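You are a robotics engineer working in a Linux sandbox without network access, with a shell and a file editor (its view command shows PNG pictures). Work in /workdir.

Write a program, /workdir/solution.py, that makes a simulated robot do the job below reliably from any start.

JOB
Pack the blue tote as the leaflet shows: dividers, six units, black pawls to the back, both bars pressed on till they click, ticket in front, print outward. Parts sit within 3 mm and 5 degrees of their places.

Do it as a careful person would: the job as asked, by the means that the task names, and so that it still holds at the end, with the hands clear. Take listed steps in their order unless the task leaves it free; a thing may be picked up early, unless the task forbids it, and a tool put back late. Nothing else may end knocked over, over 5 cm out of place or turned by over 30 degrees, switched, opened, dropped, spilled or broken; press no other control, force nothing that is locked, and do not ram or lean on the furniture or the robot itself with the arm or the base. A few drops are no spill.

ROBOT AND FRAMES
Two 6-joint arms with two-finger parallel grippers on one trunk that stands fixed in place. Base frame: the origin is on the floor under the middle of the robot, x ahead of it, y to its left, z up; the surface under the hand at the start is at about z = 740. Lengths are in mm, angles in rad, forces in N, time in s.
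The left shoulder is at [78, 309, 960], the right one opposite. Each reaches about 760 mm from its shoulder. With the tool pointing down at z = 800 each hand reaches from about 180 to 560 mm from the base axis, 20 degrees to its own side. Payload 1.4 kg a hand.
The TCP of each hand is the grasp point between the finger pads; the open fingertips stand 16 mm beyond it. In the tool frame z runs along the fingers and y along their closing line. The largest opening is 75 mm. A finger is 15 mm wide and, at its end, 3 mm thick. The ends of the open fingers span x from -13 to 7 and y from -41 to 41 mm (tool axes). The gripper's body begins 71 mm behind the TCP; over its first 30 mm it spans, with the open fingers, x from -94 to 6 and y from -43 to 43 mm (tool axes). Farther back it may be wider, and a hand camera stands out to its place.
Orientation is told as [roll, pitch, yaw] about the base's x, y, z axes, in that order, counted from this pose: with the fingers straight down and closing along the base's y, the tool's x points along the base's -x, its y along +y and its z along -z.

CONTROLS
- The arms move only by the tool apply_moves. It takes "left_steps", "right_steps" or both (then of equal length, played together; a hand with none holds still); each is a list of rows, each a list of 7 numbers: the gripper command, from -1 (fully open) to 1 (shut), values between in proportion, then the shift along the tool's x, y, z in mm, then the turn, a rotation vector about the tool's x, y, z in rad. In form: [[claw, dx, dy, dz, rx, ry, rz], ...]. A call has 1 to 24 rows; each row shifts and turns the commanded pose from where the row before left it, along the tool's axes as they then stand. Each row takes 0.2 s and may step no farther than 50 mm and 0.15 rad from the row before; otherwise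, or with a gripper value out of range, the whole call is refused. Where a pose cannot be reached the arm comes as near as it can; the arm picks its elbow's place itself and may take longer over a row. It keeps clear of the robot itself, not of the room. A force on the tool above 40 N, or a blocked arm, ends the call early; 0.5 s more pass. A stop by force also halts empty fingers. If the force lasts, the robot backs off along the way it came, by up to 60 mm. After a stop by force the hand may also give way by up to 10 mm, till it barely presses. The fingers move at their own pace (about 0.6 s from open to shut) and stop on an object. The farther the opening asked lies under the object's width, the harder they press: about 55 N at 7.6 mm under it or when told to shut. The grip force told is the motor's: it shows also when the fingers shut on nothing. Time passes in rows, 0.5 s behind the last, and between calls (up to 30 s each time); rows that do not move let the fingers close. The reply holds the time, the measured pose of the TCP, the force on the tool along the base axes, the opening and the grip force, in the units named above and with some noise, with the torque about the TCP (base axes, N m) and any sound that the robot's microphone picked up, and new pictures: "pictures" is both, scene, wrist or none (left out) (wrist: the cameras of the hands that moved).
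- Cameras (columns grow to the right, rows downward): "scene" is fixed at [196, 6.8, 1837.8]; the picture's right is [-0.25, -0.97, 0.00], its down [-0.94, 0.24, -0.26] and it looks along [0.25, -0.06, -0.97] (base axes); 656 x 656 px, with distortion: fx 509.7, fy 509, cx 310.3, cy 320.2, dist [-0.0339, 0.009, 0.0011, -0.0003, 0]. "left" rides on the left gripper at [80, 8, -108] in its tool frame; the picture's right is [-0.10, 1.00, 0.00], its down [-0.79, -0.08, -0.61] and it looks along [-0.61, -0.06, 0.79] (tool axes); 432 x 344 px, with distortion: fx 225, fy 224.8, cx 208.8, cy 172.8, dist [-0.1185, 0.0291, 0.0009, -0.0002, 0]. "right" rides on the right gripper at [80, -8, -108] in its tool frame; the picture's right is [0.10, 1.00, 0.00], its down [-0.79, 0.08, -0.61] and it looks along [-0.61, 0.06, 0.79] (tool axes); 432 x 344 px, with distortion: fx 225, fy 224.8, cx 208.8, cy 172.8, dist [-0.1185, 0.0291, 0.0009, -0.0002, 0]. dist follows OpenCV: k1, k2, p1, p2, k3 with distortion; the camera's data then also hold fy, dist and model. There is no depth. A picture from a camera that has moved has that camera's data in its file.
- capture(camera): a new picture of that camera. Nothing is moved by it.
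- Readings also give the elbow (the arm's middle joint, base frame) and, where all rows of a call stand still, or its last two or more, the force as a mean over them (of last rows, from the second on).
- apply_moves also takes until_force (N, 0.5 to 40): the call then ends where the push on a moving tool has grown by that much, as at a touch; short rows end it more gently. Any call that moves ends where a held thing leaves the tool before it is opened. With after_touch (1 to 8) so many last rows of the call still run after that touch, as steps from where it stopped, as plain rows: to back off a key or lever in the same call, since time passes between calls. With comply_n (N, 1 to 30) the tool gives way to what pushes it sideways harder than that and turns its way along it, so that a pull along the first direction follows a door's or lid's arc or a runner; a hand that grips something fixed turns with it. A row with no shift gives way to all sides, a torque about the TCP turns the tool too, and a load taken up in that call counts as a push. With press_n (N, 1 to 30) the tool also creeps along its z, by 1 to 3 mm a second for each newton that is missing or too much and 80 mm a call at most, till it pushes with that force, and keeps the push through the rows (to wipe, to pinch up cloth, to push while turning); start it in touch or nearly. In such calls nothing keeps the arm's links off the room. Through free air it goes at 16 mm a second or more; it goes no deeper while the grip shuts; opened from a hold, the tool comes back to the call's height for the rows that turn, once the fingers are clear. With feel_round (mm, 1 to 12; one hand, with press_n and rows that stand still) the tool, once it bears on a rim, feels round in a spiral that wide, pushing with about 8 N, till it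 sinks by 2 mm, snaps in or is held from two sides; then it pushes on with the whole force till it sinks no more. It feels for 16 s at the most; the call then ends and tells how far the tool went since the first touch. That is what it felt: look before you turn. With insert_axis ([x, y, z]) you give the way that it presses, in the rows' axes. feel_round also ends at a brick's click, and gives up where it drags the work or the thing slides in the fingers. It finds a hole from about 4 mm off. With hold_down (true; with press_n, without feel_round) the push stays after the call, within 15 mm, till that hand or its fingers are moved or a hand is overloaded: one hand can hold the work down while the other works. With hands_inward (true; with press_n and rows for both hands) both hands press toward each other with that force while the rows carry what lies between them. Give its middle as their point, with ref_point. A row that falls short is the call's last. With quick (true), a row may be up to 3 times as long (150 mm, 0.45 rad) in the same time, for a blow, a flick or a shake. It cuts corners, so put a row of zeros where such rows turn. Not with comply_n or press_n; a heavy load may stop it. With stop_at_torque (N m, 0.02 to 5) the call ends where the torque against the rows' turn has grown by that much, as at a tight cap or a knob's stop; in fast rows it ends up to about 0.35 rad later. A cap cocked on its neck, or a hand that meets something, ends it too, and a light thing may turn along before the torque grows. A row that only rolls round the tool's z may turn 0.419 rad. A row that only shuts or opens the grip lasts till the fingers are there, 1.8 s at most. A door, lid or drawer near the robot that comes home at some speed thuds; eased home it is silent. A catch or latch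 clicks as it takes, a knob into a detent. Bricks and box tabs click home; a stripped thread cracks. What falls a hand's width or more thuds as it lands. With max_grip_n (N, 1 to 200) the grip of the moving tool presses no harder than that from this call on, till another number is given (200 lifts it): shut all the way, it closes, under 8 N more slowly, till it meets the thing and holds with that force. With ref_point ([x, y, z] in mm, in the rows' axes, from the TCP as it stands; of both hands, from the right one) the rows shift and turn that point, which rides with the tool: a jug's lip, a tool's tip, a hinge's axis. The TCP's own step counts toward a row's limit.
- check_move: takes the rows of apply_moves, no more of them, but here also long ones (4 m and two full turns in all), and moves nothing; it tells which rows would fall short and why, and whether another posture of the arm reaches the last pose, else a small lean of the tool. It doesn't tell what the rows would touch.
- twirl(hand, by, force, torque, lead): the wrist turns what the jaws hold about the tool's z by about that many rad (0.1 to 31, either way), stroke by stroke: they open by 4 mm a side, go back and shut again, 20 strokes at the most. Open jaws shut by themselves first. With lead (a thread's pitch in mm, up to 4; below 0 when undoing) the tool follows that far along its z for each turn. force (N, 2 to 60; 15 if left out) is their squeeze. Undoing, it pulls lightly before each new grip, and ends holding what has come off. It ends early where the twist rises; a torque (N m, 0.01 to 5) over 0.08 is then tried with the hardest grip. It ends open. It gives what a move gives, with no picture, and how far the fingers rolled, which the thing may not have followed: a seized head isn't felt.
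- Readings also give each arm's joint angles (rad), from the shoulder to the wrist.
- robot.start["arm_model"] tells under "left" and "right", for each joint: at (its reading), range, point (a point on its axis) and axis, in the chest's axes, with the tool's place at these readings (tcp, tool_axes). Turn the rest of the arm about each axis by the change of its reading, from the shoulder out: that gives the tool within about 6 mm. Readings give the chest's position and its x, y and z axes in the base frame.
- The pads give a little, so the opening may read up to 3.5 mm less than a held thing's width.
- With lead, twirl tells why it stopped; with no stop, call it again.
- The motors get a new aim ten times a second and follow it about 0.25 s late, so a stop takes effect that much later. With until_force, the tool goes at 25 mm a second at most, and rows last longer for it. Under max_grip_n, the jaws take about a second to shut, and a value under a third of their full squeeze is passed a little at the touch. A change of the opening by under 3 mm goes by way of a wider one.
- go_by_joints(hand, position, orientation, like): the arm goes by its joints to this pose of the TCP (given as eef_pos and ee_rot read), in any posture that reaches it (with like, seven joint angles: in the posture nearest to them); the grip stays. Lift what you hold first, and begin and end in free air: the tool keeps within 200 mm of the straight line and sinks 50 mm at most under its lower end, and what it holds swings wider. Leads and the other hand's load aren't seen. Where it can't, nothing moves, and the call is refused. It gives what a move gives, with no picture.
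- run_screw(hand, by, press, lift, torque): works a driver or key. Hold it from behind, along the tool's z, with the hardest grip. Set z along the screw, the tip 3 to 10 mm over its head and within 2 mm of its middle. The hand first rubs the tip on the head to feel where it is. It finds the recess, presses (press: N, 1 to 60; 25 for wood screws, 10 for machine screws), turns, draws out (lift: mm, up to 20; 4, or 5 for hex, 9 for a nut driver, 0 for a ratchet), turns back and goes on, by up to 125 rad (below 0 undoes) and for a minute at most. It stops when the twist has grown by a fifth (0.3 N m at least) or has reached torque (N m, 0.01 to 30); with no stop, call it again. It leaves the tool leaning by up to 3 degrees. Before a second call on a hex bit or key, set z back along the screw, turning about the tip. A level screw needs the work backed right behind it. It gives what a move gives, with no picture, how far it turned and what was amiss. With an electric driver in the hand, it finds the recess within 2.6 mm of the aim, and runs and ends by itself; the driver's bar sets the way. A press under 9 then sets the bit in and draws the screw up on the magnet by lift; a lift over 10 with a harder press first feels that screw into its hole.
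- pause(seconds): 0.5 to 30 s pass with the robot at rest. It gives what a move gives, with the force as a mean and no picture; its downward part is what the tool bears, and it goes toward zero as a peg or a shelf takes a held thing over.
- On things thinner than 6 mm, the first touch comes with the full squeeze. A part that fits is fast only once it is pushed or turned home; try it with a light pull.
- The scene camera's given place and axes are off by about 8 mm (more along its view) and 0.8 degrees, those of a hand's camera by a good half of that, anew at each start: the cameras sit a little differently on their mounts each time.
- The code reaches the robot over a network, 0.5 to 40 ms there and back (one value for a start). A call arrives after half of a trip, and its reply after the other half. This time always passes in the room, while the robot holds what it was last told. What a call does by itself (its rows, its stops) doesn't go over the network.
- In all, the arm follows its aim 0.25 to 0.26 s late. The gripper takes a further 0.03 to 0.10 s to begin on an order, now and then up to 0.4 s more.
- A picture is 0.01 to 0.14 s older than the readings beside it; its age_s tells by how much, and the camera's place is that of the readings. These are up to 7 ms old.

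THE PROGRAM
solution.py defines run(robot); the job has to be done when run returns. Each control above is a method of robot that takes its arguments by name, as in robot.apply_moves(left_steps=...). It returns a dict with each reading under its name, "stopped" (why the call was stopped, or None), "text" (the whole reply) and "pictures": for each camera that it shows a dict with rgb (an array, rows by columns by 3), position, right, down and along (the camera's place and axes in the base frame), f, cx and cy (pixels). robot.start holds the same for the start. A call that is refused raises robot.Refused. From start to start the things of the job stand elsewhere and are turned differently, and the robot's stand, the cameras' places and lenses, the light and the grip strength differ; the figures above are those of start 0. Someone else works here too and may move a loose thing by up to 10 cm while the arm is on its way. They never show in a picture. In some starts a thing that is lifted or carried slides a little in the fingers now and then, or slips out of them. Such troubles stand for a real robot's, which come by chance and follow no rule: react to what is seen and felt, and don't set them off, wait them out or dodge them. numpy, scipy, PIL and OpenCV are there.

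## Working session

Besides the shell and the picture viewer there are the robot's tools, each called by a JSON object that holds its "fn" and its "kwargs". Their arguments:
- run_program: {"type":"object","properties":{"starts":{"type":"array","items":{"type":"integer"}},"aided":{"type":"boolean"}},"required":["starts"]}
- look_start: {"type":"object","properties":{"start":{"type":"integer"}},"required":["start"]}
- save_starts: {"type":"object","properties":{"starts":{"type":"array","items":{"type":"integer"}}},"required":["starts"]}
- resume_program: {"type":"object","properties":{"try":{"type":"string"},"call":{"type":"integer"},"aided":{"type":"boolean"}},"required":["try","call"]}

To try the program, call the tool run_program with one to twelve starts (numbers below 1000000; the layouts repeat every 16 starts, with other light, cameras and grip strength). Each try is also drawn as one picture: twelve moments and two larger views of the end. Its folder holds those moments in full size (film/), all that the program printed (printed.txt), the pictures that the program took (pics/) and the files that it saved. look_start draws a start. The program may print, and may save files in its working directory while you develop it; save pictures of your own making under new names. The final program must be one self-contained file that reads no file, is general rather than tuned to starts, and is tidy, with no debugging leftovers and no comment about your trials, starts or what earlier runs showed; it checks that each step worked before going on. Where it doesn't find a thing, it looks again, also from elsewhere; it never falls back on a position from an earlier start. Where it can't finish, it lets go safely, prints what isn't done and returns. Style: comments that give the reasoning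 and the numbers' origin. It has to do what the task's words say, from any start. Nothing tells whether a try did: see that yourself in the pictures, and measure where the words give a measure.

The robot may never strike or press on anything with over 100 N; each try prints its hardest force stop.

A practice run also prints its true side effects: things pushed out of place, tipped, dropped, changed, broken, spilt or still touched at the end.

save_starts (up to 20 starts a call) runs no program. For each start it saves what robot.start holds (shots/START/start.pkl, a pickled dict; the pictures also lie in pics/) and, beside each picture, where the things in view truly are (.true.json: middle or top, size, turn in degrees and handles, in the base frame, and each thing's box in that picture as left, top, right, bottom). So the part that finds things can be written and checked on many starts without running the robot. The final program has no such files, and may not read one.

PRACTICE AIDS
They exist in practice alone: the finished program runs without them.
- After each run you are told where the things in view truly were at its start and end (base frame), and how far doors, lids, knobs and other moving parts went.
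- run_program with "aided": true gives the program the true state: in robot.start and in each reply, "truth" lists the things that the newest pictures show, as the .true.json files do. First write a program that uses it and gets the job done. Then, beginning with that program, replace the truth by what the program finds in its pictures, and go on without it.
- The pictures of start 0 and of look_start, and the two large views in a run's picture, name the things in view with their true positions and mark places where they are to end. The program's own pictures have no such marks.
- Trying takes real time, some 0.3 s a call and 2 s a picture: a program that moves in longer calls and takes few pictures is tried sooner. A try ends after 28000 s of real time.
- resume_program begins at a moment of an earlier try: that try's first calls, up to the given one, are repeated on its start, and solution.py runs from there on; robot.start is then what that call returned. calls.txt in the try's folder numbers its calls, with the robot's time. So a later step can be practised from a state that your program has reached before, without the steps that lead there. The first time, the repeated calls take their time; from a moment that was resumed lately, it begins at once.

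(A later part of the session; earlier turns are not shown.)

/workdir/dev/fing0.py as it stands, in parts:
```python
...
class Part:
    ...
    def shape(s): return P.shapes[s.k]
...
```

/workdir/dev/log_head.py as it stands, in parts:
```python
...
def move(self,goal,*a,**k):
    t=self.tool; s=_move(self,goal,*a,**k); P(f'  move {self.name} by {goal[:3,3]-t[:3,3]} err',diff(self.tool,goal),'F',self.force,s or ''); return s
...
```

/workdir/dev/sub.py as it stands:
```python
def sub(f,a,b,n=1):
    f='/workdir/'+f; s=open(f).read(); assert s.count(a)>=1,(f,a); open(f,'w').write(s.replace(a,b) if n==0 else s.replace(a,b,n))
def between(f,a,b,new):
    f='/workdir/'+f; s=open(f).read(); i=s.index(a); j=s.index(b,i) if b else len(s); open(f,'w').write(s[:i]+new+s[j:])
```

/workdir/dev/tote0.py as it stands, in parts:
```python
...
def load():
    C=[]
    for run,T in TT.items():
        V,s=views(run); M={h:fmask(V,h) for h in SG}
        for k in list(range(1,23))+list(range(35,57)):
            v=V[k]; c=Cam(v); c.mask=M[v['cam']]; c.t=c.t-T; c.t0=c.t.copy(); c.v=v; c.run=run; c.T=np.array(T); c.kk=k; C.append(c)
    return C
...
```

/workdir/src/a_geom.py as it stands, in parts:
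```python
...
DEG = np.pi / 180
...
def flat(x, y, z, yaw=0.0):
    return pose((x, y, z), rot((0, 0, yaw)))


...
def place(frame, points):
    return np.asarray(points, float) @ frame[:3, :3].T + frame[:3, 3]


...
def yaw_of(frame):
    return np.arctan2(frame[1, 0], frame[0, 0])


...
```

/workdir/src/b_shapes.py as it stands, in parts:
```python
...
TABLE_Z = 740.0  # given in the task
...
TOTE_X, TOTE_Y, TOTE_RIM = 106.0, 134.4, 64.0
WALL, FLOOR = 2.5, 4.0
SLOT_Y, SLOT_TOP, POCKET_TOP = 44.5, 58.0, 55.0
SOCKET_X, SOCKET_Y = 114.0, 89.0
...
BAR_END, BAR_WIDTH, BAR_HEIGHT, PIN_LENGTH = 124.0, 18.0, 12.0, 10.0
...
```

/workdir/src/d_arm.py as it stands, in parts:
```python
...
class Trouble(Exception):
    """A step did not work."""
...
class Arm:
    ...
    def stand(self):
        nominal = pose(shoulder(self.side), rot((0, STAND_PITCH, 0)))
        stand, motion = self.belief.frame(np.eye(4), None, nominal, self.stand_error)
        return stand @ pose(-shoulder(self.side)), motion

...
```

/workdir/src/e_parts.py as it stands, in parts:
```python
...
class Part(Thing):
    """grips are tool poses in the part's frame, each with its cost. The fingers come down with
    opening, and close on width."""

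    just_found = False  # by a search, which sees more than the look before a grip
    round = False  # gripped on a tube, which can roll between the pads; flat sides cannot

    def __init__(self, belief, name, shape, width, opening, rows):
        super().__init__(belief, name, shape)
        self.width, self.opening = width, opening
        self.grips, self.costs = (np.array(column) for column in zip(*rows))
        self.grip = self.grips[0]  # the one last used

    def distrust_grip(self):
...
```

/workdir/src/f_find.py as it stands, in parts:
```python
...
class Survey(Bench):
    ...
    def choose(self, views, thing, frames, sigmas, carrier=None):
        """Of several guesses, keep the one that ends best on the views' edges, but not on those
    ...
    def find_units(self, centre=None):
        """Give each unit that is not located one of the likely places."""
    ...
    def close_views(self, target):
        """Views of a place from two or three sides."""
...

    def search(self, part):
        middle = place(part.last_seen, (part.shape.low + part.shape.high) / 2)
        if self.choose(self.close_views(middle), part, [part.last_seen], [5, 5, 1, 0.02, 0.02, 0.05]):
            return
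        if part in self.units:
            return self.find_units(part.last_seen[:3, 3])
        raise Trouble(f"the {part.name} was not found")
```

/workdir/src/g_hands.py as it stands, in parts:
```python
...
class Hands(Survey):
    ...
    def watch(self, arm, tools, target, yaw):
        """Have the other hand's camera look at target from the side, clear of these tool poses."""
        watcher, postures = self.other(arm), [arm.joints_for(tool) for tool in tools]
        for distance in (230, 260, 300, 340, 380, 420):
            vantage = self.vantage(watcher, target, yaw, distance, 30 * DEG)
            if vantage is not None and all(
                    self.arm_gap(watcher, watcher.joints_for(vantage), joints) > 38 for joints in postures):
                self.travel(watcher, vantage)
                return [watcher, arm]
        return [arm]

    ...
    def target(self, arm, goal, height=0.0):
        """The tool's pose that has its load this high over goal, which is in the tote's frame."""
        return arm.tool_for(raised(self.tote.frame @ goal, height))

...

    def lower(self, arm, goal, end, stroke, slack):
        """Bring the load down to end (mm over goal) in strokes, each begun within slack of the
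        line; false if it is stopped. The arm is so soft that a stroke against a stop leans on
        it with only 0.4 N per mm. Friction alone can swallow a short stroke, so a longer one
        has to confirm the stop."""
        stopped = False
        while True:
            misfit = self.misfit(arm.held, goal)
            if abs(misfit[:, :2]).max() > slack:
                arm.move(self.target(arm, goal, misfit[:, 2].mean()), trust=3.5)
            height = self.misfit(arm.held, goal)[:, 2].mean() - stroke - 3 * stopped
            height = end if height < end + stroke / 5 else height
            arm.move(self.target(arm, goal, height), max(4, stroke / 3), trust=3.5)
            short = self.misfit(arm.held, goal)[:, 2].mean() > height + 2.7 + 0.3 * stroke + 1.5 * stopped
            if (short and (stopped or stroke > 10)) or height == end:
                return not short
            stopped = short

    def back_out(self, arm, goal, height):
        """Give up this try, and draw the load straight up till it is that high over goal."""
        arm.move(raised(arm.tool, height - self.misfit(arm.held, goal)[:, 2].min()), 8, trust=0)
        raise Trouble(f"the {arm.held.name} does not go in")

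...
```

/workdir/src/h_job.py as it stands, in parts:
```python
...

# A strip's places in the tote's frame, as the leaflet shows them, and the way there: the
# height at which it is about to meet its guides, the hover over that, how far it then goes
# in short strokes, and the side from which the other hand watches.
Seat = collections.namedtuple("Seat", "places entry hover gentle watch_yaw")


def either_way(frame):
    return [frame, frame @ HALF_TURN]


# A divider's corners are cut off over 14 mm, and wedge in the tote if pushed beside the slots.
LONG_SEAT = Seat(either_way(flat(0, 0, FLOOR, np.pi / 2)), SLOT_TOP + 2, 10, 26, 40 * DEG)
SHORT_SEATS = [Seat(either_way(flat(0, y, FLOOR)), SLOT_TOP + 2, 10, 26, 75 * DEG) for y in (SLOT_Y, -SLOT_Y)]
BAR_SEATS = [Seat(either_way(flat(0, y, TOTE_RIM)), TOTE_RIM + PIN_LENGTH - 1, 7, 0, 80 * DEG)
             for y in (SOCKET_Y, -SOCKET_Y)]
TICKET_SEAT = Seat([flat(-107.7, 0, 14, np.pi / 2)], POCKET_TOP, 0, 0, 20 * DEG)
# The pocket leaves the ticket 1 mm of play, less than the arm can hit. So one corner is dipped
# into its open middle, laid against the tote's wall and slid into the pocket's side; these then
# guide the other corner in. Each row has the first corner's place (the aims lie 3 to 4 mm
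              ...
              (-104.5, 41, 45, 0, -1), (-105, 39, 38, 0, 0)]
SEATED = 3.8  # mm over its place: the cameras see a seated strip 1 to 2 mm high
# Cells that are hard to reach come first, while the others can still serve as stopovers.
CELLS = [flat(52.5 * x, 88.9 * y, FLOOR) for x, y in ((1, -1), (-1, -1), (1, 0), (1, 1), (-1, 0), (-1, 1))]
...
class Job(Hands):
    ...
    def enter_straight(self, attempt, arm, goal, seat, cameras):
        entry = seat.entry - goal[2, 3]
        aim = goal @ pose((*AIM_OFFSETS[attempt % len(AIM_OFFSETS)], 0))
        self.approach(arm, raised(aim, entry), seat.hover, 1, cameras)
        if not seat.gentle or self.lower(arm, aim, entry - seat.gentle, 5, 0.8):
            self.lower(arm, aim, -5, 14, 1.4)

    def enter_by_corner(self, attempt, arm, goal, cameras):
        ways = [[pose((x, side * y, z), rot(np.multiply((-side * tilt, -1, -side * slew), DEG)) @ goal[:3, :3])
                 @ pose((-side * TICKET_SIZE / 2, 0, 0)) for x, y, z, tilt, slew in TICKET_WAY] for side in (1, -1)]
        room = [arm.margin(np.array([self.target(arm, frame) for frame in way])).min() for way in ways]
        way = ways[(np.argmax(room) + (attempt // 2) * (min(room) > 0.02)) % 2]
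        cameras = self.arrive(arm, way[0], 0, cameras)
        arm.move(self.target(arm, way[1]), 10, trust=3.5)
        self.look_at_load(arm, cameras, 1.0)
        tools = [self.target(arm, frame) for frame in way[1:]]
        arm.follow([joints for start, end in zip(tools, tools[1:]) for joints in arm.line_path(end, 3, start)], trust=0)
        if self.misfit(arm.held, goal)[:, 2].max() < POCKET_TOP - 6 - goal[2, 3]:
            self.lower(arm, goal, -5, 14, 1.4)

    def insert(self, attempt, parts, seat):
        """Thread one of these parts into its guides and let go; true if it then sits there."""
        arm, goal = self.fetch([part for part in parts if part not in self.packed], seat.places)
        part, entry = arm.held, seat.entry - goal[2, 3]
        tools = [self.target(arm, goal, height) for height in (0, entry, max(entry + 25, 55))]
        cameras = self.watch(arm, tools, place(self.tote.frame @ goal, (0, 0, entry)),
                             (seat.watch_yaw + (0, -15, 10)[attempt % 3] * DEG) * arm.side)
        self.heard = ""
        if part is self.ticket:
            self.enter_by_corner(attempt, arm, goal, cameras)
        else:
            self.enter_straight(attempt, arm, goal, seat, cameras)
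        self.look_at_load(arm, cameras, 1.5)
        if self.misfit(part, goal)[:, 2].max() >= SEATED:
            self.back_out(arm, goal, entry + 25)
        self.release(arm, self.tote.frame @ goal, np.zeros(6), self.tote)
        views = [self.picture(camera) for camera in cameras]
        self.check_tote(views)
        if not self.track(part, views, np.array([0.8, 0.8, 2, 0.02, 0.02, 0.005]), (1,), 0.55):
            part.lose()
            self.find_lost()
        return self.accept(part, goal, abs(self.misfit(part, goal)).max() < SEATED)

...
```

```bash
cd /workdir && for r in runs/029_start*; do awk -v r=${r##*start} '/ load /{l=$0} /lowered/{w=$0} /TRUTH (long|short|bar|ticket)/{sub(/.*load /,"",l); sub(/inhand.*/,"",l); e=$0; sub(/.*\| est/,"",e); print r,$4,l,"->",e}' $r/log.txt; done | sed 's/True//' | sort -k2,2 -s | cut -c1-120 | awk '$2=="ticket"||$2=="bar"||$2=="long"'
```

```text
40 bar  [-1.2 88.3 64.3] r[ 0.1 -0.3  0. ]  ->  [-0.3 88.7 64.5] r[ 0.1 -0.   0.1]
40 bar  [  0.4 -88.6  64.5] r[0.3 0.1 0.1]  ->  [ -0.2 -88.8  64.7] r[-0.1  0.2 -0. ]
41 bar  [ 0.1 88.5 65. ] r[-0.2 -0.3 -0.1]  ->  [-0.1 88.6 65.9] r[ 0.4 -0.1 -0.1]
41 bar  [  0.6 -89.2  65.7] r[ 0.2 -0.3 -0.1]  ->  [  0.1 -89.1  65.9] r[ 0.1  0.1 -0. ]
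42 bar  [-0.5 89.1 65.8] r[ 0.1 -0.5 -0. ]  ->  [ 0.  88.9 65.6] r[ 0.1 -0.2 -0. ]
42 bar  [  0.9 -88.9  65.7] r[-0.  -0.3  0.1]  ->  [  0.  -88.9  65.8] r[ 0.1  0.2 -0. ]
43 bar  [ 0.6 88.9 65.3] r[-0.1 -0.4 -0.1]  ->  [ 0.  89.2 65.7] r[ 0.1 -0.1  0. ]
43 bar  [  0.5 -89.1  65.7] r[ 0.1  0.1 -0.1]  ->  [  0.  -89.   65.9] r[ 0.   0.2 -0. ]
44 bar  [ 0.2 88.3 65.7] r[-0.3 -0.5 -0.1]  ->  [-0.1 88.4 65.9] r[ 0.5 -0.   0.1]
44 bar  [  0.4 -88.6  65.6] r[ 0.  -0.2 -0.1]  ->  [ -0.  -88.6  65.9] r[ 0.1  0.1 -0.1]
45 bar  [-0.  88.9 65.2] r[ 0.3 -0.7  0.1]  ->  [-0.1 89.2 65.7] r[0.1 0.1 0. ]
45 bar  [  0.1 -88.9  65.8] r[ 0.   0.3 -0.1]  ->  [  0.1 -88.9  65.7] r[-0.   0.1 -0. ]
46 bar  [-0.  88.4 65.3] r[-0.4 -0.7  0.1]  ->  [-0.1 88.7 65.8] r[0.2 0.1 0.1]
46 bar  [  0.7 -88.9  65.4] r[ 0.1 -0.2 -0.1]  ->  [ -0.1 -88.8  65.7] r[ 0.2 -0.  -0.1]
47 bar  [-0.2 88.8 65.3] r[-0.2 -0.4  0.1]  ->  [-0.1 88.6 65.6] r[ 0.1 -0.1  0.1]
47 bar  [ -0.3 -88.8  66.2] r[ 0.2 -0.1 -0. ]  ->  [ -0.  -89.   65.7] r[-0.   0.2 -0.1]
48 bar  [-1.  88.6 64.4] r[-0.  -0.   0.1]  ->  [-0.1 88.6 64.4] r[0.2 0.1 0.1]
48 bar  [  1.  -89.   65.3] r[ 0.1 -0.1 -0.1]  ->  [ -0.1 -88.8  65.4] r[-0.   0.  -0.1]
49 bar  [-0.2 88.9 65.6] r[ 0.  -0.6  0. ]  ->  [-0.2 88.7 65.9] r[0.1 0.1 0.1]
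49 bar  [  0.2 -88.9  65.8] r[ 0.  -0.1 -0. ]  ->  [ -0.  -88.9  66. ] r[-0.   0.3 -0.1]
50 bar  [-0.8 88.4 65.7] r[ 0.1 -0.2 -0. ]  ->  [-0.3 88.3 65.8] r[0.3 0.1 0.2]
50 bar  [  0.3 -88.7  65.3] r[ 0.   0.1 -0.1]  ->  [ -0.  -88.8  65.5] r[-0.   0.2 -0. ]
51 bar  [ 0.3 89.1 65.5] r[-0.2 -0.1  0.2]  ->  [ 0.  88.8 65.7] r[-0.   0.   0.1]
51 bar  [  0.7 -88.5  65.6] r[ 0.1 -0.3 -0.1]  ->  [ -0.  -88.8  65.5] r[-0.1  0.1 -0.1]
40 long  [1.  0.3 4.9] r[-0.1 -0.3 90. ]  ->  [0.3 0.3 7.1] r[-0.4  0.5 90.1]
40 long  [0.5 0.3 5.8] r[ 0.1 -0.3 90. ]  ->  [0.3 0.4 5.6] r[ 1.1  0.5 90.1]
41 long  [-0.2  0.8  5.1] r[-0.1 -0.1 90. ]  ->  [-0.   0.4  5.1] r[-0.   0.5 89.9]
42 long  [0.8 0.7 5. ] r[ 0. -0. 90.]  ->  [ 0.6 -0.   5.4] r[-0.1 -0.  90.1]
43 long  [0.2 0.4 4.5] r[-0.1 -0.1 89.9]  ->  [0.1 0.2 5.2] r[-0.   0.2 90. ]
44 long  [ 0.6 -0.1  6.2] r[-0.3  0.4 89.9]  ->  [-0.  -0.1  6.4] r[ 0.2  0.3 90.2]
45 long  [-0.1 -0.3  5.7] r[-0.2  0.1 90.1]  ->  [-0.3 -0.   6.2] r[-0.2  0.  90.1]
46 long  [0.9 0.8 5. ] r[-0.1 -0.1 90.1]  ->  [0.5 0.4 5.4] r[ 0.3  0.6 90.1]
47 long  [0.7 0.1 5.1] r[ 0.   0.2 90.1]  ->  [ 0.7 -0.1  5.3] r[-0.   0.4 90.1]
48 long  [1.  0.5 5.2] r[-0.2 -0.  90. ]  ->  [0.2 0.3 5.9] r[ 0.2  0.6 90.1]
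49 long  [1.1 0.6 5.9] r[-0.3  0.4 90.1]  ->  [0.3 0.2 6.4] r[ 0.2  1.2 90. ]
50 long  [0.4 0.9 5.9] r[-0.5 -0.  90. ]  ->  [-0.3  0.3  5.8] r[-0.   0.8 89.9]
51 long  [0.5 1.4 5.5] r[ 0.2 -0.4 90.1]  ->  [-0.2  0.3  6.5] r[ 0.3  1.  90. ]
40 ticket  [-107.9    0.2   14.2] r[ 0.5 -0.3 90. ]  ->  [-107.8    0.1   14.5] r[-0.2 -0.4 90. ]
41 ticket  [-108.4    0.9   13.5] r[ 0.3 -0.3 90.1]  ->  [-107.8    0.1   13.1] r[-0.1 -0.1 90. ]
42 ticket  [-106.7    0.8   13.3] r[-0.2 -0.1 90. ]  ->  [-107.6    0.3   13.4] r[ 0.   0.4 90. ]
43 ticket  [-107.8    0.3   13.2] r[ 0.1 -0.3 89.9]  ->  [-107.7   -0.1   13. ] r[ 0.2 -0.2 89.9]
44 ticket  [-107.7    0.4   13.6] r[ 0.2 -0.3 89.9]  ->  [-107.8   -0.    13.3] r[ 0.  -0.3 90. ]
45 ticket  [-107.4    0.1   13.8] r[ 0.2 -0.3 90. ]  ->  [-107.7   -0.    13.6] r[ 0.2 -0.2 90. ]
46 ticket  [-106.8    2.2   13.8] r[ 0.1 -0.2 90. ]  ->  [-107.4    0.    13.9] r[ 0.9  0.8 90.1]
47 ticket  [-107.8    0.    13.5] r[ 0.3 -0.3 90.1]  ->  [-107.6   -0.    13.3] r[ 0.4 -0.1 90. ]
49 ticket  [-107.6   -0.1   13.2] r[ 0.2 -0.4 90.3]  ->  [-107.6   -0.2   12.8] r[ 0.5 -0.2 89.9]
50 ticket  [-107.4   -0.2   13.8] r[-0.1 -0.7 90. ]  ->  [-107.7   -0.1   13.7] r[ 0.2 -0.4 90. ]
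51 ticket  [-107.4    1.2   13.8] r[ 0.  -0.6 90.1]  ->  [-107.6    0.1   13.4] r[ 0.1  0.3 89.9]
```

```bash
cd /workdir && grep -l "left the tool\|not between the fingers\|thud" runs/*/log.txt | while read f; do echo "$f: $(grep -m2 'left the tool\|not between the fingers\|thud' $f | cut -c1-150 | tr '\n' '|')"; done; echo; grep -c "is not where it was" runs/02[0-9]*/log.txt | grep -v ":0"; ls runs | sed 's/_start.*//' | sort | uniq -c | tr '\n' ' '
```

```text
runs/012_start7/log.txt: [121 217s]   robot: stops so far: 4 | stopped in row 8 (right hand): the held thing left the tool; the commanded pose is now the measured one|[121 217s]   move right by [ 0.  0. 78.] err [5.3 0.4 6.5] r[-0.  -0.4  0.1] F [-0.4  0.8  1. ] stopped in row 8 (right hand): the held thing left the|
runs/026_start9/log.txt: [574 1021s] TROUBLE the unit is not between the fingers|

runs/026_start9/log.txt:4
runs/027_start25/log.txt:1
runs/029_start46/log.txt:1
      1 002       1 003       1 004       3 005       1 006       3 007       2 008       3 009       2 010       2 011       1 012       4 013      12 015       1 016      12 017       1 018       1 019       2 020       1 021       1 022       1 023       1 024       1 025       5 026       2 027       2 028      12 029       2 030 
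```

```bash
cd /workdir && grep -n "PICK\|left the tool\|width\|TRUTH" runs/012_start7/log.txt | cut -c1-170 | tail -8; ls runs/012_start7 | head; echo; grep -n "PICK\|TROUBLE\|TRUTH" runs/026_start9/log.txt | cut -c1-170 | sed -n 20,45p; for r in runs/01[357]* runs/02[0-9]*; do n=$(grep -c "PICK" $r/log.txt 2>/dev/null); echo -n "${r##*/}:$n "; done
```

```text
194:[143 251s] TRUTH bar [552.0, -74.0, 806.0] -90.0 0 [795.0, 817.0] tote ([552.0, 15.0], -90.0) | est [-0.7 88.1 62.5] r[-0.3  0.1  0. ]
209:[153 272s] TRUTH bar [552.0, -74.0, 806.0] -90.0 0 [795.0, 817.0] tote ([552.0, 15.0], -90.0) | est [-0.7 88.1 62.5] r[-0.3  0.1  0. ]
212:[155 274s] TRUTH bar [552.0, -74.0, 806.0] -90.0 0 [795.0, 817.0] tote ([552.0, 15.0], -90.0) | est [-0.7 88.1 62.5] r[-0.3  0.1  0. ]
215:[157 276s] TRUTH bar [552.0, -74.0, 806.0] -90.0 0 [795.0, 817.0] tote ([552.0, 15.0], -90.0) | est [-0.7 88.1 62.5] r[-0.3  0.1  0. ]
218:[159 277s] TRUTH bar [552.0, -74.0, 806.0] -90.0 0 [795.0, 817.0] tote ([552.0, 15.0], -90.0) | est [-0.7 88.1 62.5] r[-0.3  0.1  0. ]
221:[161 279s] TRUTH bar [552.0, -74.0, 806.0] -90.0 0 [795.0, 817.0] tote ([552.0, 15.0], -90.0) | est [-0.7 88.1 62.5] r[-0.3  0.1  0. ]
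224:[163 280s] TRUTH bar [552.0, -74.0, 806.0] -90.0 0 [795.0, 817.0] tote ([552.0, 15.0], -90.0) | est [-0.7 88.1 62.5] r[-0.3  0.1  0. ]
228:[166 283s] TRUTH bar [552.0, -74.0, 806.0] -90.0 0 [795.0, 817.0] tote ([552.0, 15.0], -90.0) | est [-0.7 88.1 62.5] r[-0.3  0.1  0. ]
calls.txt
film
film.png
log.pkl
log.txt
ov
pics
printed.txt
solution.py

369:[393 720s] TRUTH unit [602.0, 55.0, 771.0] -180.0 0 [744.0, 798.0] tote ([552.0, -35.0], -90.0) | est [54.8 89.3  3.9] r[ 0.  -0.  -0.2]
370:[393 720s] PICK left unit [699.1 193.3] -177 tip [-3.7  0.7 37.2] lean 40
396:[425 772s] TRUTH unit [444.0, 176.0, 767.0] -45.0 0 [740.0, 794.0] tote ([552.0, -35.0], -90.0) | est [-110.6  213.4   -0.1] r[  0.2   0.2 135.2]
397:[425 772s] PICK left unit [441.7 175.5] 135 tip [ 0.6 -1.7 35.7] lean 25
424:[456 827s] TRUTH unit [498.0, -33.0, 771.0] -180.0 0 [744.0, 798.0] tote ([552.0, -35.0], -90.0) | est [-50.4   1.7   3.9] r[-0.  -0.  -0.1]
425:[456 827s] PICK right unit [500.9 -36.4] 0 tip [ 1.   0.4 35.2] lean 20
451:[489 880s] TRUTH unit [499.0, -35.0, 771.0] -180.0 0 [744.0, 798.0] tote ([552.0, -35.0], -90.0) | est [-49.1   0.2   4. ] r[-0.  -0.   0.4]
452:[489 880s] PICK left unit [817.4 219.6] -1 tip [-30.    0.   27.5] lean 58
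456:[497 898s] TROUBLE the unit is not where it was
463:[506 909s] TRUTH unit [814.0, 222.0, 767.0] 178.0 0 [740.0, 794.0] tote ([552.0, -35.0], -90.0) | est [265.  258.3   0.7] r[-0.1  0.2 -3. ]
464:[506 909s] PICK left unit [817.1 220.3] -3 tip [-30.    0.   27.5] lean 58
468:[513 920s] TROUBLE the unit is not where it was
475:[522 932s] TRUTH unit [814.0, 222.0, 767.0] 178.0 0 [740.0, 794.0] tote ([552.0, -35.0], -90.0) | est [264.7 258.1   0.9] r[ 0.3  0.3 -2.7]
476:[522 932s] PICK left unit [817.2 220.1] -3 tip [-32.    0.   27.5] lean 58
480:[529 942s] TROUBLE the unit is not where it was
487:[538 954s] TRUTH unit [814.0, 222.0, 767.0] 178.0 0 [740.0, 794.0] tote ([552.0, -35.0], -90.0) | est [265.3 258.4   1.1] r[ 0.5  0.1 -2.2]
488:[538 954s] PICK left unit [817.8 220.4] -2 tip [-32.    0.   27.5] lean 58
492:[545 965s] TROUBLE the unit is not where it was
501:[563 999s] TRUTH unit [814.0, 222.0, 767.0] 178.0 0 [740.0, 794.0] tote ([552.0, -35.0], -90.0) | est [265.  257.5   0.5] r[ 0.  -0.1 -2.2]
502:[563 999s] PICK left unit [817.4 220.4] -2 tip [-30.    0.   27.5] lean 58
509:[574 1021s] TROUBLE the unit is not between the fingers
518:[590 1050s] TRUTH unit [843.0, 220.0, 767.0] 128.0 0 [740.0, 794.0] tote ([552.0, -35.0], -90.0) | est [291.3 252.7   0.6] r[  0.1  -0.  -60.1]
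519:[590 1050s] TROUBLE no grip takes a unit to its cell
520:[590 1050s] TROUBLE no grip takes a unit to its cell
521:[590 1050s] TROUBLE no grip takes a unit to its cell
013_start1:12 013_start13:3 013_start4:0 013_start7:17 015_start0:6 015_start10:2 015_start11:14 015_start115:13 015_start13:3 015_start14:2 015_start2:15 015_start3:5 015_start4:14 015_start5:1 015_start6:2 015_start8:7 017_start16:16 017_start17:12 017_start18:14 017_start19:12 017_start21:12 017_start22:16 017_start23:16 017_start24:13 017_start26:14 017_start29:12 017_start30:19 017_start31:14 020_start25:7 020_start9:5 021_start9:0 022_start9:0 023_start9:0 024_start9:0 025_start9:0 026_start20:13 026_start27:0 026_start28:12 026_start30:17 026_start9:18 027_start25:8 027_start9:9 028_start201: 028_start202: 029_start40:15 029_start41:16 029_start42:15 029_start43:15 029_start44:12 029_start45:12 029_start46:17 029_start47:13 029_start48:16 029_start49:13 029_start50:13 029_start51:16 
```

```bash
cd /workdir && grep -n "left the tool" -B14 -A3 runs/012_start7/log.txt | cut -c1-170 | head -24; grep -h "load True\|load None" runs/029*/log.txt runs/017*/log.txt runs/026*/log.txt | sed 's/.*inhand//' | tr -d '[]' | awk '{m=sqrt($1*$1+$3*$3); b=int(m); h[b]++; a=sqrt($5*$5); k[int(a)]++} END{for(i=0;i<15;i++) printf "%d:%d/%d ",i,h[i],k[i]; print ""}'
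```

```text
148-[111 203s]   robot: stops so far: 4
149-[112 204s]   robot: stops so far: 4
150-[112 204s]   move right by [ 11.3   4.7 -23.5] err [-10.1  -2.6  -4.2] r[-0.5  2.4  0.1] F [ 0.4 -0.5 -1.1] 
151-[113 204s] see#66 True bar:0.94 rack:0.94 doubt 1.8 [0.5 0.4 0.5] r[ 0.  -0.1  0. ]
152-[114 207s]   robot: stops so far: 4
153-[114 207s]   move right by [ 10.4   3.2 -22.2] err [-7.6 -0.8 -2.7] r[-0.   1.6  0.1] F [-0.9 -0.3 -1.2] 
154-[115 208s]   robot: stops so far: 4
155-[116 210s]   robot: stops so far: 4
156-[117 211s]   robot: stops so far: 4
157-[118 212s]   robot: stops so far: 4
158-[118 212s]   aim True in 4: 9.2 -> [ 0.2  0.3 -0.  -0.  -0.1 -0.1]
159-[119 214s]   robot: stops so far: 4
160-[119 214s]   land 0 err [ 0.1 -0.1  0.2] F [-0.7  0.  -1.5] 
161-[120 215s]   robot: stops so far: 4
162:[121 217s]   robot: stops so far: 4 | stopped in row 8 (right hand): the held thing left the tool; the commanded pose is now the measured one
163:[121 217s]   move right by [ 0.  0. 78.] err [5.3 0.4 6.5] r[-0.  -0.4  0.1] F [-0.4  0.8  1. ] stopped in row 8 (right hand): the held thing left the tool; the comma
164-[121 217s] width 0.2
165-[122 223s]   robot: stops so far: 4
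166-[123 225s]   robot: stops so far: 4
0:345/980 1:422/83 2:237/14 3:50/13 4:27/6 5:10/1 6:6/3 7:3/0 8:0/0 9:1/3 10:2/3 11:3/0 12:0/0 13:0/0 14:0/0 
```

```bash
cd /workdir && for f in runs/029*/log.txt runs/017*/log.txt runs/026*/log.txt; do awk -v f=$f '/PICK/{p=$5;pk=$1; seen=0} / load True/{s=$0; sub(/.*inhand/,"",s); gsub(/[][]/,"",s); split(s,a," "); m=sqrt(a[1]^2+a[3]^2); if((m>4.5||a[5]^2>16||a[6]^2>25)&&!seen){seen=1; print substr(f,6,11),pk,p,$1,s}}' $f; done; grep -n -i "slid\|slip" runs/029_start4*/printed.txt | head
```

```text
029_start43 [84 short [101   6.5 -0.1 -0.7 -0.2  6.4 -0.1
029_start44 [119 short [137   4.2 -0.1  2.6 -0.1  3.8 -0.2
029_start45 [87 short [110  8.8 0.1 5.7 0.1 9.3 0.2
029_start48 [245 unit [261   4.5 -0.   2.3  0.   4.5  1.4
029_start48 [569 ticket [592  -5.9 -0.1 -0.1 -0.  -2.3 -0.1
029_start50 [179 short [197  -0.9 -0.1  4.9 -0.  -3.9  0. 
017_start29 [33 long [104   2.3 -0.1  4.3 -0.1  2.1  0. 
017_start30 [679 ticket [751  -5.4 -0.2  0.3  0.  -2.6 -0. 
017_start31 [32 long [47  -4.3 -0.2 -3.1 -0.2 -0.7 -0. 
026_start20 [485 ticket [515   0.9 -0.1  4.6 -0.  -0.3 -0.1
```

```bash
cd /workdir && sed -n 138,147p runs/012_start7/log.txt | cut -c1-150; sed -n 164,193p runs/012_start7/log.txt | grep -v "stops so far" | cut -c1-150; cat runs/012_start7/printed.txt | tail -5; ls runs/012_start7/film; sed -n 119,123p runs/012_start7/calls.txt
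```

```text
[103 190s]   robot: stops so far: 4
[104 192s]   robot: stops so far: 4
[104 192s]   move right by [ 0.  0. 35.] err [-3.  -1.9 -1.3] r[-0.3  0.9 -0.1] F [ 3.4  0.9 -0.4] 
[105 192s] TRUTH bar [552.0, -74.0, 806.0] -90.0 0 [795.0, 817.0] tote ([552.0, 15.0], -90.0) | est [  0.8 -88.8  64.4] r[ 0.3 -0.2 -0.1]
[106 193s]   robot: stops so far: 4
[106 193s] PLAN bar 4.8 [-100.     0.     6.2] 35
[107 194s]   robot: stops so far: 4
[108 200s]   robot: stops so far: 4
[109 202s]   robot: stops so far: 4
[110 202s] see#65 True bar:0.89 tote:0.92 rack:0.97 doubt 2.2 [0.4 1.1 1.1] r[ 0.  -0.2  0.1]
[121 217s] width 0.2
[126 231s] see#67 True tote:0.80 doubt 0.9
[127 231s] see#68 True tote:0.86 doubt 1.1
[128 234s]   move right by [  1.7   0.9 -14.8] err [ 2.8 -0.7 -5.8] r[ 0.4 -0.4 -0.3] F [-2.7 -4.4 -1.2] 
[129 234s] see#69 True tote:0.79 doubt 0.3
[130 234s] see#70 True tote:0.78 doubt 0.7
[134 241s]   aim True in 4: 3.8 -> [ 0.3 -0.5 -0.2  0.3 -0.2  0.2 -0.1  0.2 -0.1]
[134 241s] TRUTH bar [552.0, -74.0, 806.0] -90.0 0 [795.0, 817.0] tote ([552.0, 15.0], -90.0) | est [-0.  89.8 75.2] r[ 0.4 -0.4  0.1]
[135 242s]   land 3 err [-0.7 -1.6 -6.2 -0.7 -1.6 -6. ] F [-2.2 -3.2 -0.6] 
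[136 244s]   move right by [ 0.6  1.5 -6. ] err [-0.7 -1.   2.2] r[-0.3  0.1  0. ] F [-1.  -0.2  2.1] 
[137 244s] see#71 True tote:0.80 doubt 0.3
[138 244s] see#72 True tote:0.72 doubt 0.7
[138 244s] TRUTH bar [552.0, -74.0, 806.0] -90.0 0 [795.0, 817.0] tote ([552.0, 15.0], -90.0) | est [-0.7 88.1 62.5] r[-0.3  0.1  0. ]
[141 250s]   move right by [ 0.  0. 50.] err [ 0.1 -0.  -1.2] r[-0.  -0.   0.1] F [-0.7 -2.6 -0.1] 
[143 251s] see#73 False bar:0.19 tote:0.81 doubt 2.6 [ 0.  0. -0.] r[-0.  0.  0.]
00_0s.png
01_17s.png
02_38s.png
03_57s.png
04_85s.png
05_107s.png
06_124s.png
07_152s.png
08_182s.png
09_214s.png
10_258s.png
11_291s.png
119 214.3 s apply_moves
120 215.2 s apply_moves
121 217.2 s apply_moves
122 222.8 s apply_moves
123 224.7 s apply_moves
```

```bash
cd /workdir/dev && cat > ed.py <<'E'
from sub import *
f='src/g_hands.py'
sub(f,'''        for distance in (230, 260, 300, 340, 380, 420):
            vantage = self.vantage(watcher, target, yaw, distance, 30 * DEG)
''','''        for lean, distance in itertools.product((30, 50), (230, 260, 300, 340, 380)):
            vantage = self.vantage(watcher, target, yaw, distance, lean * DEG)
''')
between(f,'    def lower(self','    def back_out','''    def lower(self, arm, goal, end, stroke, slack, limit=np.inf):
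        """Bring the load down to end (mm over goal) in strokes, each begun within slack of the
        line; false if it is stopped, or strays by more than limit. The arm is so soft that a
        stroke against a stop leans on it with only 0.4 N per mm. Friction alone can swallow a
        short stroke, so a longer one has to confirm the stop."""
        stopped = False
        while True:
            misfit = self.misfit(arm.held, goal)
            if abs(misfit[:, :2]).max() > limit:
                return False
            if abs(misfit[:, :2]).max() > slack:
                arm.move(self.target(arm, goal, misfit[:, 2].mean()), trust=3.5)
            height = self.misfit(arm.held, goal)[:, 2].mean() - stroke - 3 * stopped
            height = end if height < end + stroke / 5 and not stopped else height
            arm.move(self.target(arm, goal, height), max(4, stroke / 3), trust=3.5)
            short = self.misfit(arm.held, goal)[:, 2].mean() > height + 2.7 + 0.3 * stroke + 1.5 * stopped
            if short and (stopped or stroke > 10):
                return False
            if not short and height <= end:
                return True
            stopped = short

''')
f='src/h_job.py'
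between(f,"# A strip's places",'def either_way','''# A strip's places in the tote's frame, as the leaflet shows them, and the way there: the
# height at which it is about to meet its guides, the hover over that, how far it then goes
# in short strokes, the side from which the other hand watches, and how high over its place
# it may seem to stand. The cameras see a seated strip up to 3 mm high.
Seat = collections.namedtuple("Seat", "places entry hover gentle watch_yaw high")


''')
between(f,"# A divider's corners","# The pocket leaves",'''# A divider's corners are cut off over 14 mm, and wedge in the tote if pushed beside the slots.
# That holds it 30 mm high; once past there, nothing but the floor stops it.
LONG_SEAT = Seat(either_way(flat(0, 0, FLOOR, np.pi / 2)), SLOT_TOP + 2, 10, 26, 40 * DEG, 8)
SHORT_SEATS = [Seat(either_way(flat(0, y, FLOOR)), SLOT_TOP + 2, 10, 26, 75 * DEG, 8) for y in (SLOT_Y, -SLOT_Y)]
BAR_SEATS = [Seat(either_way(flat(0, y, TOTE_RIM)), TOTE_RIM + PIN_LENGTH - 1, 7, 0, 80 * DEG, 3.8)
             for y in (SOCKET_Y, -SOCKET_Y)]
TICKET_SEAT = Seat([flat(-107.7, 0, 14, np.pi / 2)], POCKET_TOP, 0, 0, 20 * DEG, 3.8)
''')
sub(f,'''SEATED = 3.8  # mm over its place: the cameras see a seated strip 1 to 2 mm high
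''','''BESIDE = 3.8  # mm: a strip that has gone down beside its guides is at least 5 mm off
''')
sub(f,'''        if not seat.gentle or self.lower(arm, aim, entry - seat.gentle, 5, 0.8):''','''        # The slots' mouths catch a divider that is up to 2.5 mm off.
        if not seat.gentle or self.lower(arm, aim, entry - seat.gentle, 5, 0.8, 2.8):''')
sub(f,'''        if self.misfit(arm.held, goal)[:, 2].max() < POCKET_TOP - 6 - goal[2, 3]:
            self.lower(arm, goal, -5, 14, 1.4)
''','''        if self.misfit(arm.held, goal)[:, 2].max() < POCKET_TOP - 6 - goal[2, 3]:
            self.lower(arm, goal, -5, 14, 1.4)

    def sits(self, part, goal, seat):
        misfit = self.misfit(part, goal)
        return abs(misfit[:, :2]).max() < BESIDE and -3 < misfit[:, 2].mean() and misfit[:, 2].max() < seat.high
''')
sub(f,'''        if self.misfit(part, goal)[:, 2].max() >= SEATED:''','''        if not self.sits(part, goal, seat):''')
sub(f,'''abs(self.misfit(part, goal)).max() < SEATED)''','''self.sits(part, goal, seat))''')
f='src/f_find.py'
between(f,'    def search(self',None,'''    def search(self, part):
        """Look where it was last seen; and, if it has been in a hand, on whatever it may have
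        slipped down to from there, and where it was taken from."""
        last = part.last_seen
        under = [flat(*last[:2, 3], z, yaw_of(last)) for z in (TABLE_Z, TABLE_Z + FLOOR) if z < last[2, 3] - 2]
        for frames in ([last, *under], [part.taken_from] * (part.taken_from is not None)):
            if frames:
                views = self.close_views(place(frames[0], (part.shape.low + part.shape.high) / 2))
                if self.choose(views, part, frames, [5, 5, 1, 0.02, 0.02, 0.05]):
                    return
            if part in self.units:
                return self.find_units(last[:3, 3])
        raise Trouble(f"the {part.name} was not found")
''')
f='src/e_parts.py'
sub(f,'''    round = False ''','''    taken_from = None
    round = False ''')
E
python ed.py && grep -n "def yaw_of" -A3 ../src/*.py ../dev/log_head.py | head; grep -n "RACK_TOP\b" ../src/b_shapes.py | head -3; sed -n 215,297p ../src/b_shapes.py
```

```text
../src/a_geom.py:63:def yaw_of(frame):
../src/a_geom.py-64-    return np.arctan2(frame[1, 0], frame[0, 0])
../src/a_geom.py-65-
../src/a_geom.py-66-
266:RACK_TOP, CLIP_TOP = 12.0, 27.0
274:    shape.box((-x, x), (-y, y), (2.5, RACK_TOP), "plate")
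276:        for z, weight in ((RACK_TOP, 1.0), (2.5, 0.4)):
    mouth = top if length == LONG else 0.0
    ends = np.reshape([-end, *(x + d for x in notches for d in (-2, 2)), end], (-1, 2))
    shape.box((-end, end), (-half, half), (top / 2, top - mouth), "grey")
    for xs in ends:
        shape.box(xs, (-half, half), (top / 2, mouth), "grey")
    for y in (half, -half):
        for low, high in ends:
            shape.line((low + 5, y, top), (high - 5, y, top))
            shape.line((low + 5, y, 0), (high - 5, y, 0), 0.3, 9)
        for s in (1, -1):
            shape.line((s * end, y, 14), (s * end, y, top - 2), 1.0, 4)
            for x in notches:
                shape.line((x + 2 * s, y, top / 2), (x + 2 * s, y, abs(mouth - 7)), 0.4, 4)
    return shape


def ticket_shape():
    """The print, with its green band on top, is on the side of +y."""
    shape, end, half, band = Shape(), TICKET_SIZE / 2, TICKET_THICKNESS / 2, 56.0
    shape.box((-end, end), (-half, half), (0, TICKET_SIZE), "white")
    shape.box((-end, end), (half, half + 0.05), (band, TICKET_SIZE - 0.3), "green")
    shape.line((-34, half, band), (34, half, band), 1.0, 5)
    for y in (half, -half):
        shape.line((-34, y, TICKET_SIZE), (34, y, TICKET_SIZE), 1.0, 5)
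        shape.line((-34, y, 0), (34, y, 0), 0.5, 5)
        for s in (1, -1):
            shape.line((s * end, y, 2), (s * end, y, band - 2), 1.0, 5)
            shape.line((s * end, y, band + 2), (s * end, y, TICKET_SIZE - 2), 0.5, 4)
    return shape


# A bar's frame lies in the middle of its underside, x along it.
BAR_END, BAR_WIDTH, BAR_HEIGHT, PIN_LENGTH = 124.0, 18.0, 12.0, 10.0


def bar_shape():
    shape, half, corner = Shape(), BAR_WIDTH / 2, 5.0
    angles = np.linspace(0, np.pi / 2, 4)
    quarter = np.c_[BAR_END - corner + corner * np.cos(angles), half - corner + corner * np.sin(angles)]
    nose = np.r_[quarter[::-1], quarter * [1, -1]]
    shape.prism(np.r_[nose, -nose], (0, BAR_HEIGHT), "yellow")
    for s in (1, -1):
        shape.cylinder(s * SOCKET_X, 0, 4.0, (-PIN_LENGTH, 0), "yellow")
        for z, weight in ((BAR_HEIGHT, 1.0), (0.0, 0.3)):
            shape.curve(np.c_[s * nose, np.full(len(nose), z)], weight)
            for t in (1, -1):
                shape.line((t * 3, s * half, z), (t * 116, s * half, z), 0.7 * weight, 7)
    return shape


# The rack's frame lies on the table under the middle of its plate, with the tote's axes.
RACK_TOP, CLIP_TOP = 12.0, 27.0
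RACK_FROM_TOTE = (-12.0, -272.5)
LONG_ROW, SHORT_ROWS, BAR_ROWS = 4.5, (80.5, 42.5), (-33.5, -73.5)
SHORT_X, TICKET_CLIP = 35.0, (-112.0, 59.5)


def rack_shape():
    shape, x, y = Shape(), 146.0, 98.0
    shape.box((-x, x), (-y, y), (2.5, RACK_TOP), "plate")
    for s in (1, -1):
        for z, weight in ((RACK_TOP, 1.0), (2.5, 0.4)):
            shape.line((s * x, -90, z), (s * x, 90, z), weight, 8)
            shape.line((-138, s * y, z), (138, s * y, z), weight, 10)
    for row, middle in itertools.product((LONG_ROW, *SHORT_ROWS), (-25, 96)):
        for s in (1, -1):
            shape.box((middle - 8, middle + 8), (row + s * 1.8, row + s * 4), (RACK_TOP, CLIP_TOP), "plate")
    for s in (1, -1):
        shape.box(TICKET_CLIP[0] + s * np.array([1.3, 4]), TICKET_CLIP[1] + np.array([-22.5, 22.5]),
                  (RACK_TOP, CLIP_TOP), "plate")
    return shape


def surroundings_shape():
    """Only to keep clear of, in the tote's frame: the leaning leaflet with its prop, the
    foot of the wall, and what lies on the benches to each side."""
    shape = Shape()
    for x in range(149, 281, 12):
        shape.box((x, 300), (-285, 175), (0, 2 * (x + 6 - 147)), "other")
    shape.box((335, 400), (-900, 900), (0, 60), "other")
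    for ys in ((420, 900), (-900, -435)):
        shape.box((-330, 300), ys, (0, 60), "other")
    return shape
```

```bash
cd /workdir && grep -H "TROUBLE.*not where it was" runs/01[5-9]*/log.txt runs/02*/log.txt | sed 's/runs.//; s/.log.txt//' | cut -c1-90 | awk '{print}' | head -40; python - <<'E'
import json,glob
f=sorted(glob.glob('/workdir/shots/*/pics/*scene*.true.json'))[0]
d=json.load(open(f)); print(f); 
for t in (d if isinstance(d,list) else d.get('things',d)): print(str(t)[:150])
E
```

```text
015_start10:[75 175s] TROUBLE the short divider is not where it was
015_start13:[119 261s] TROUBLE the short divider is not where it was
015_start4:[172 305s] TROUBLE the unit is not where it was
015_start6:[69 154s] TROUBLE the short divider is not where it was
017_start30:[313 552s] TROUBLE the unit is not where it was
017_start30:[388 696s] TROUBLE the unit is not where it was
017_start30:[436 800s] TROUBLE the unit is not where it was
026_start9:[497 898s] TROUBLE the unit is not where it was
026_start9:[513 920s] TROUBLE the unit is not where it was
026_start9:[529 942s] TROUBLE the unit is not where it was
026_start9:[545 965s] TROUBLE the unit is not where it was
027_start25:[214 394s] TROUBLE the unit is not where it was
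029_start46:[367 652s] TROUBLE the unit is not where it was
/workdir/shots/0/pics/000_scene.true.json
{'name': 'long divider', 'centre': [540.0, -353.0, 777.0], 'size': [262.0, 3.0, 50.0], 'yaw': 0.0, 'tilt': 0, 'foot_top_z': [752.0, 802.0], 'box': [41
{'name': 'short divider', 'centre': [575.0, -277.0, 777.0], 'size': [205.0, 3.0, 50.0], 'yaw': 0.0, 'tilt': 0, 'foot_top_z': [752.0, 802.0], 'box': [3
{'name': 'short divider', 'centre': [557.0, -307.0, 777.0], 'size': [205.0, 3.0, 50.0], 'yaw': 0.0, 'tilt': 0, 'foot_top_z': [752.0, 802.0], 'box': [3
{'name': 'finished ratchet unit', 'centre': [441.0, 126.0, 767.0], 'size': [90.0, 76.0, 54.0], 'yaw': 11.0, 'tilt': 0, 'foot_top_z': [740.0, 794.0], '
{'name': 'finished ratchet unit', 'centre': [433.0, 240.0, 767.0], 'size': [90.0, 76.0, 54.0], 'yaw': -7.0, 'tilt': 0, 'foot_top_z': [740.0, 794.0], '
{'name': 'finished ratchet unit', 'centre': [572.0, 143.0, 767.0], 'size': [90.0, 76.0, 54.0], 'yaw': -178.0, 'tilt': 0, 'foot_top_z': [740.0, 794.0],
{'name': 'finished ratchet unit', 'centre': [572.0, 259.0, 767.0], 'size': [90.0, 76.0, 54.0], 'yaw': 0.0, 'tilt': 0, 'foot_top_z': [740.0, 794.0], 'b
{'name': 'finished ratchet unit', 'centre': [687.0, 137.0, 767.0], 'size': [90.0, 76.0, 54.0], 'yaw': 0.0, 'tilt': 0, 'foot_top_z': [740.0, 794.0], 'b
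{'name': 'finished ratchet unit', 'centre': [689.0, 245.0, 767.0], 'size': [90.0, 76.0, 54.0], 'yaw': 180.0, 'tilt': 0, 'foot_top_z': [740.0, 794.0], 
{'name': 'lot ticket', 'centre': [428.0, -298.0, 789.0], 'size': [74.0, 2.0, 74.0], 'yaw': -90.0, 'tilt': 0, 'foot_top_z': [752.0, 826.0], 'box': [404
{'name': 'yellow stacking bar', 'centre': [540.0, -391.0, 753.0], 'size': [18.0, 248.0, 22.0], 'yaw': -90.0, 'tilt': 0, 'foot_top_z': [742.0, 764.0], 
{'name': 'yellow stacking bar', 'centre': [540.0, -431.0, 753.0], 'size': [18.0, 248.0, 22.0], 'yaw': -90.0, 'tilt': 0, 'foot_top_z': [742.0, 764.0], 
{'name': 'folded blue t-shirt', 'centre': [418.0, 503.0, 769.0], 'size': [286.0, 372.0, 20.0], 'yaw': -89.0, 'tilt': 0, 'foot_top_z': [756.0, 781.0], 
{'name': 'folded blue t-shirt', 'centre': [425.0, 506.0, 749.0], 'size': [286.0, 372.0, 20.0], 'yaw': -91.0, 'tilt': 0, 'foot_top_z': [736.0, 762.0], 
{'name': 'jack board', 'centre': [404.0, -817.0, 755.0], 'size': [30.0, 44.0, 19.0], 'yaw': -90.0, 'tilt': 0, 'foot_top_z': [746.0, 765.0]}
```

```bash
cd /workdir && python - <<'E'
import json,glob
d=json.load(open('/workdir/shots/0/pics/000_scene.true.json'))
print([t['name'] for t in (d if isinstance(d,list) else d.get('things',d))])
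E
for r in 015_start4 017_start30 027_start25 015_start10 015_start13 015_start6; do grep -A14 -m1 "TROUBLE.*not where it was" runs/$r/log.txt | grep "SEARCH\|FOUND\|TRUTH" | cut -c1-130 | head -3; echo; done; grep -m12 -i "side effect\|moved\|pushed" runs/029_start46/printed.txt | cut -c1-200
```

```text
['long divider', 'short divider', 'short divider', 'finished ratchet unit', 'finished ratchet unit', 'finished ratchet unit', 'finished ratchet unit', 'finished ratchet unit', 'finished ratchet unit', 'lot ticket', 'yellow stacking bar', 'yellow stacking bar', 'folded blue t-shirt', 'folded blue t-shirt', 'jack board']
[172 305s] SEARCH unit [504.4 223.9 740.1] r[ 0.  -0.  11.8]
[174 311s] FOUND [566.4 203.9 740. ] r[ 0.  0. 15.]
[174 311s] TRUTH unit [565.0, 205.0, 767.0] -166.0 0 [740.0, 794.0] tote ([502.0, 15.0], -90.0) | est [ 66.6 190.8  -0.2] r[-0.  -

[313 552s] SEARCH unit [430.8 120.3 740. ] r[  -0.    -0.  -166.9]
[320 568s] FOUND [430.6 120.6 740.1] r[  -0.1   -0.2 -167.3]
[320 568s] TRUTH unit [435.0, 132.0, 767.0] 13.0 0 [740.0, 794.0] tote ([551.0, -85.0], -90.0) | est [-119.3  216.7   -0.9] r[   0

[214 394s] SEARCH unit [813.6 224.8 740. ] r[ 0.   0.  -2.7]
[229 422s] FOUND [813.3 224.9 740. ] r[ 0.   0.  -2.5]
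[229 422s] TRUTH unit [814.0, 222.0, 767.0] 178.0 0 [740.0, 794.0] tote [] | est [266.3 257.5   1.3] r[ 0.1 -0.1 -3. ]

[75 175s] SEARCH short divider [ 555.9 -130.9  752. ] r[ 0.  -0.  -0.1]
[93 220s] TRUTHS [([575.0, -127.0, 777.0], 0.0, 0), ([566.0, -181.0, 777.0], -1.0, 0)]

[119 261s] SEARCH short divider [ 410.  -128.1  751.9] r[-0.   0.   0.6]
[139 310s] TRUTHS [([401.0, 159.0, 769.0], 0.0, 0), ([411.0, -123.0, 777.0], 1.0, 0)]

[69 154s] SEARCH short divider [ 515.5 -283.   751.8] r[ 0.1 -0.   1.9]
[86 194s] TRUTHS [([525.0, -227.0, 777.0], 0.0, 0), ([506.0, -253.0, 777.0], -1.0, 0)]
```

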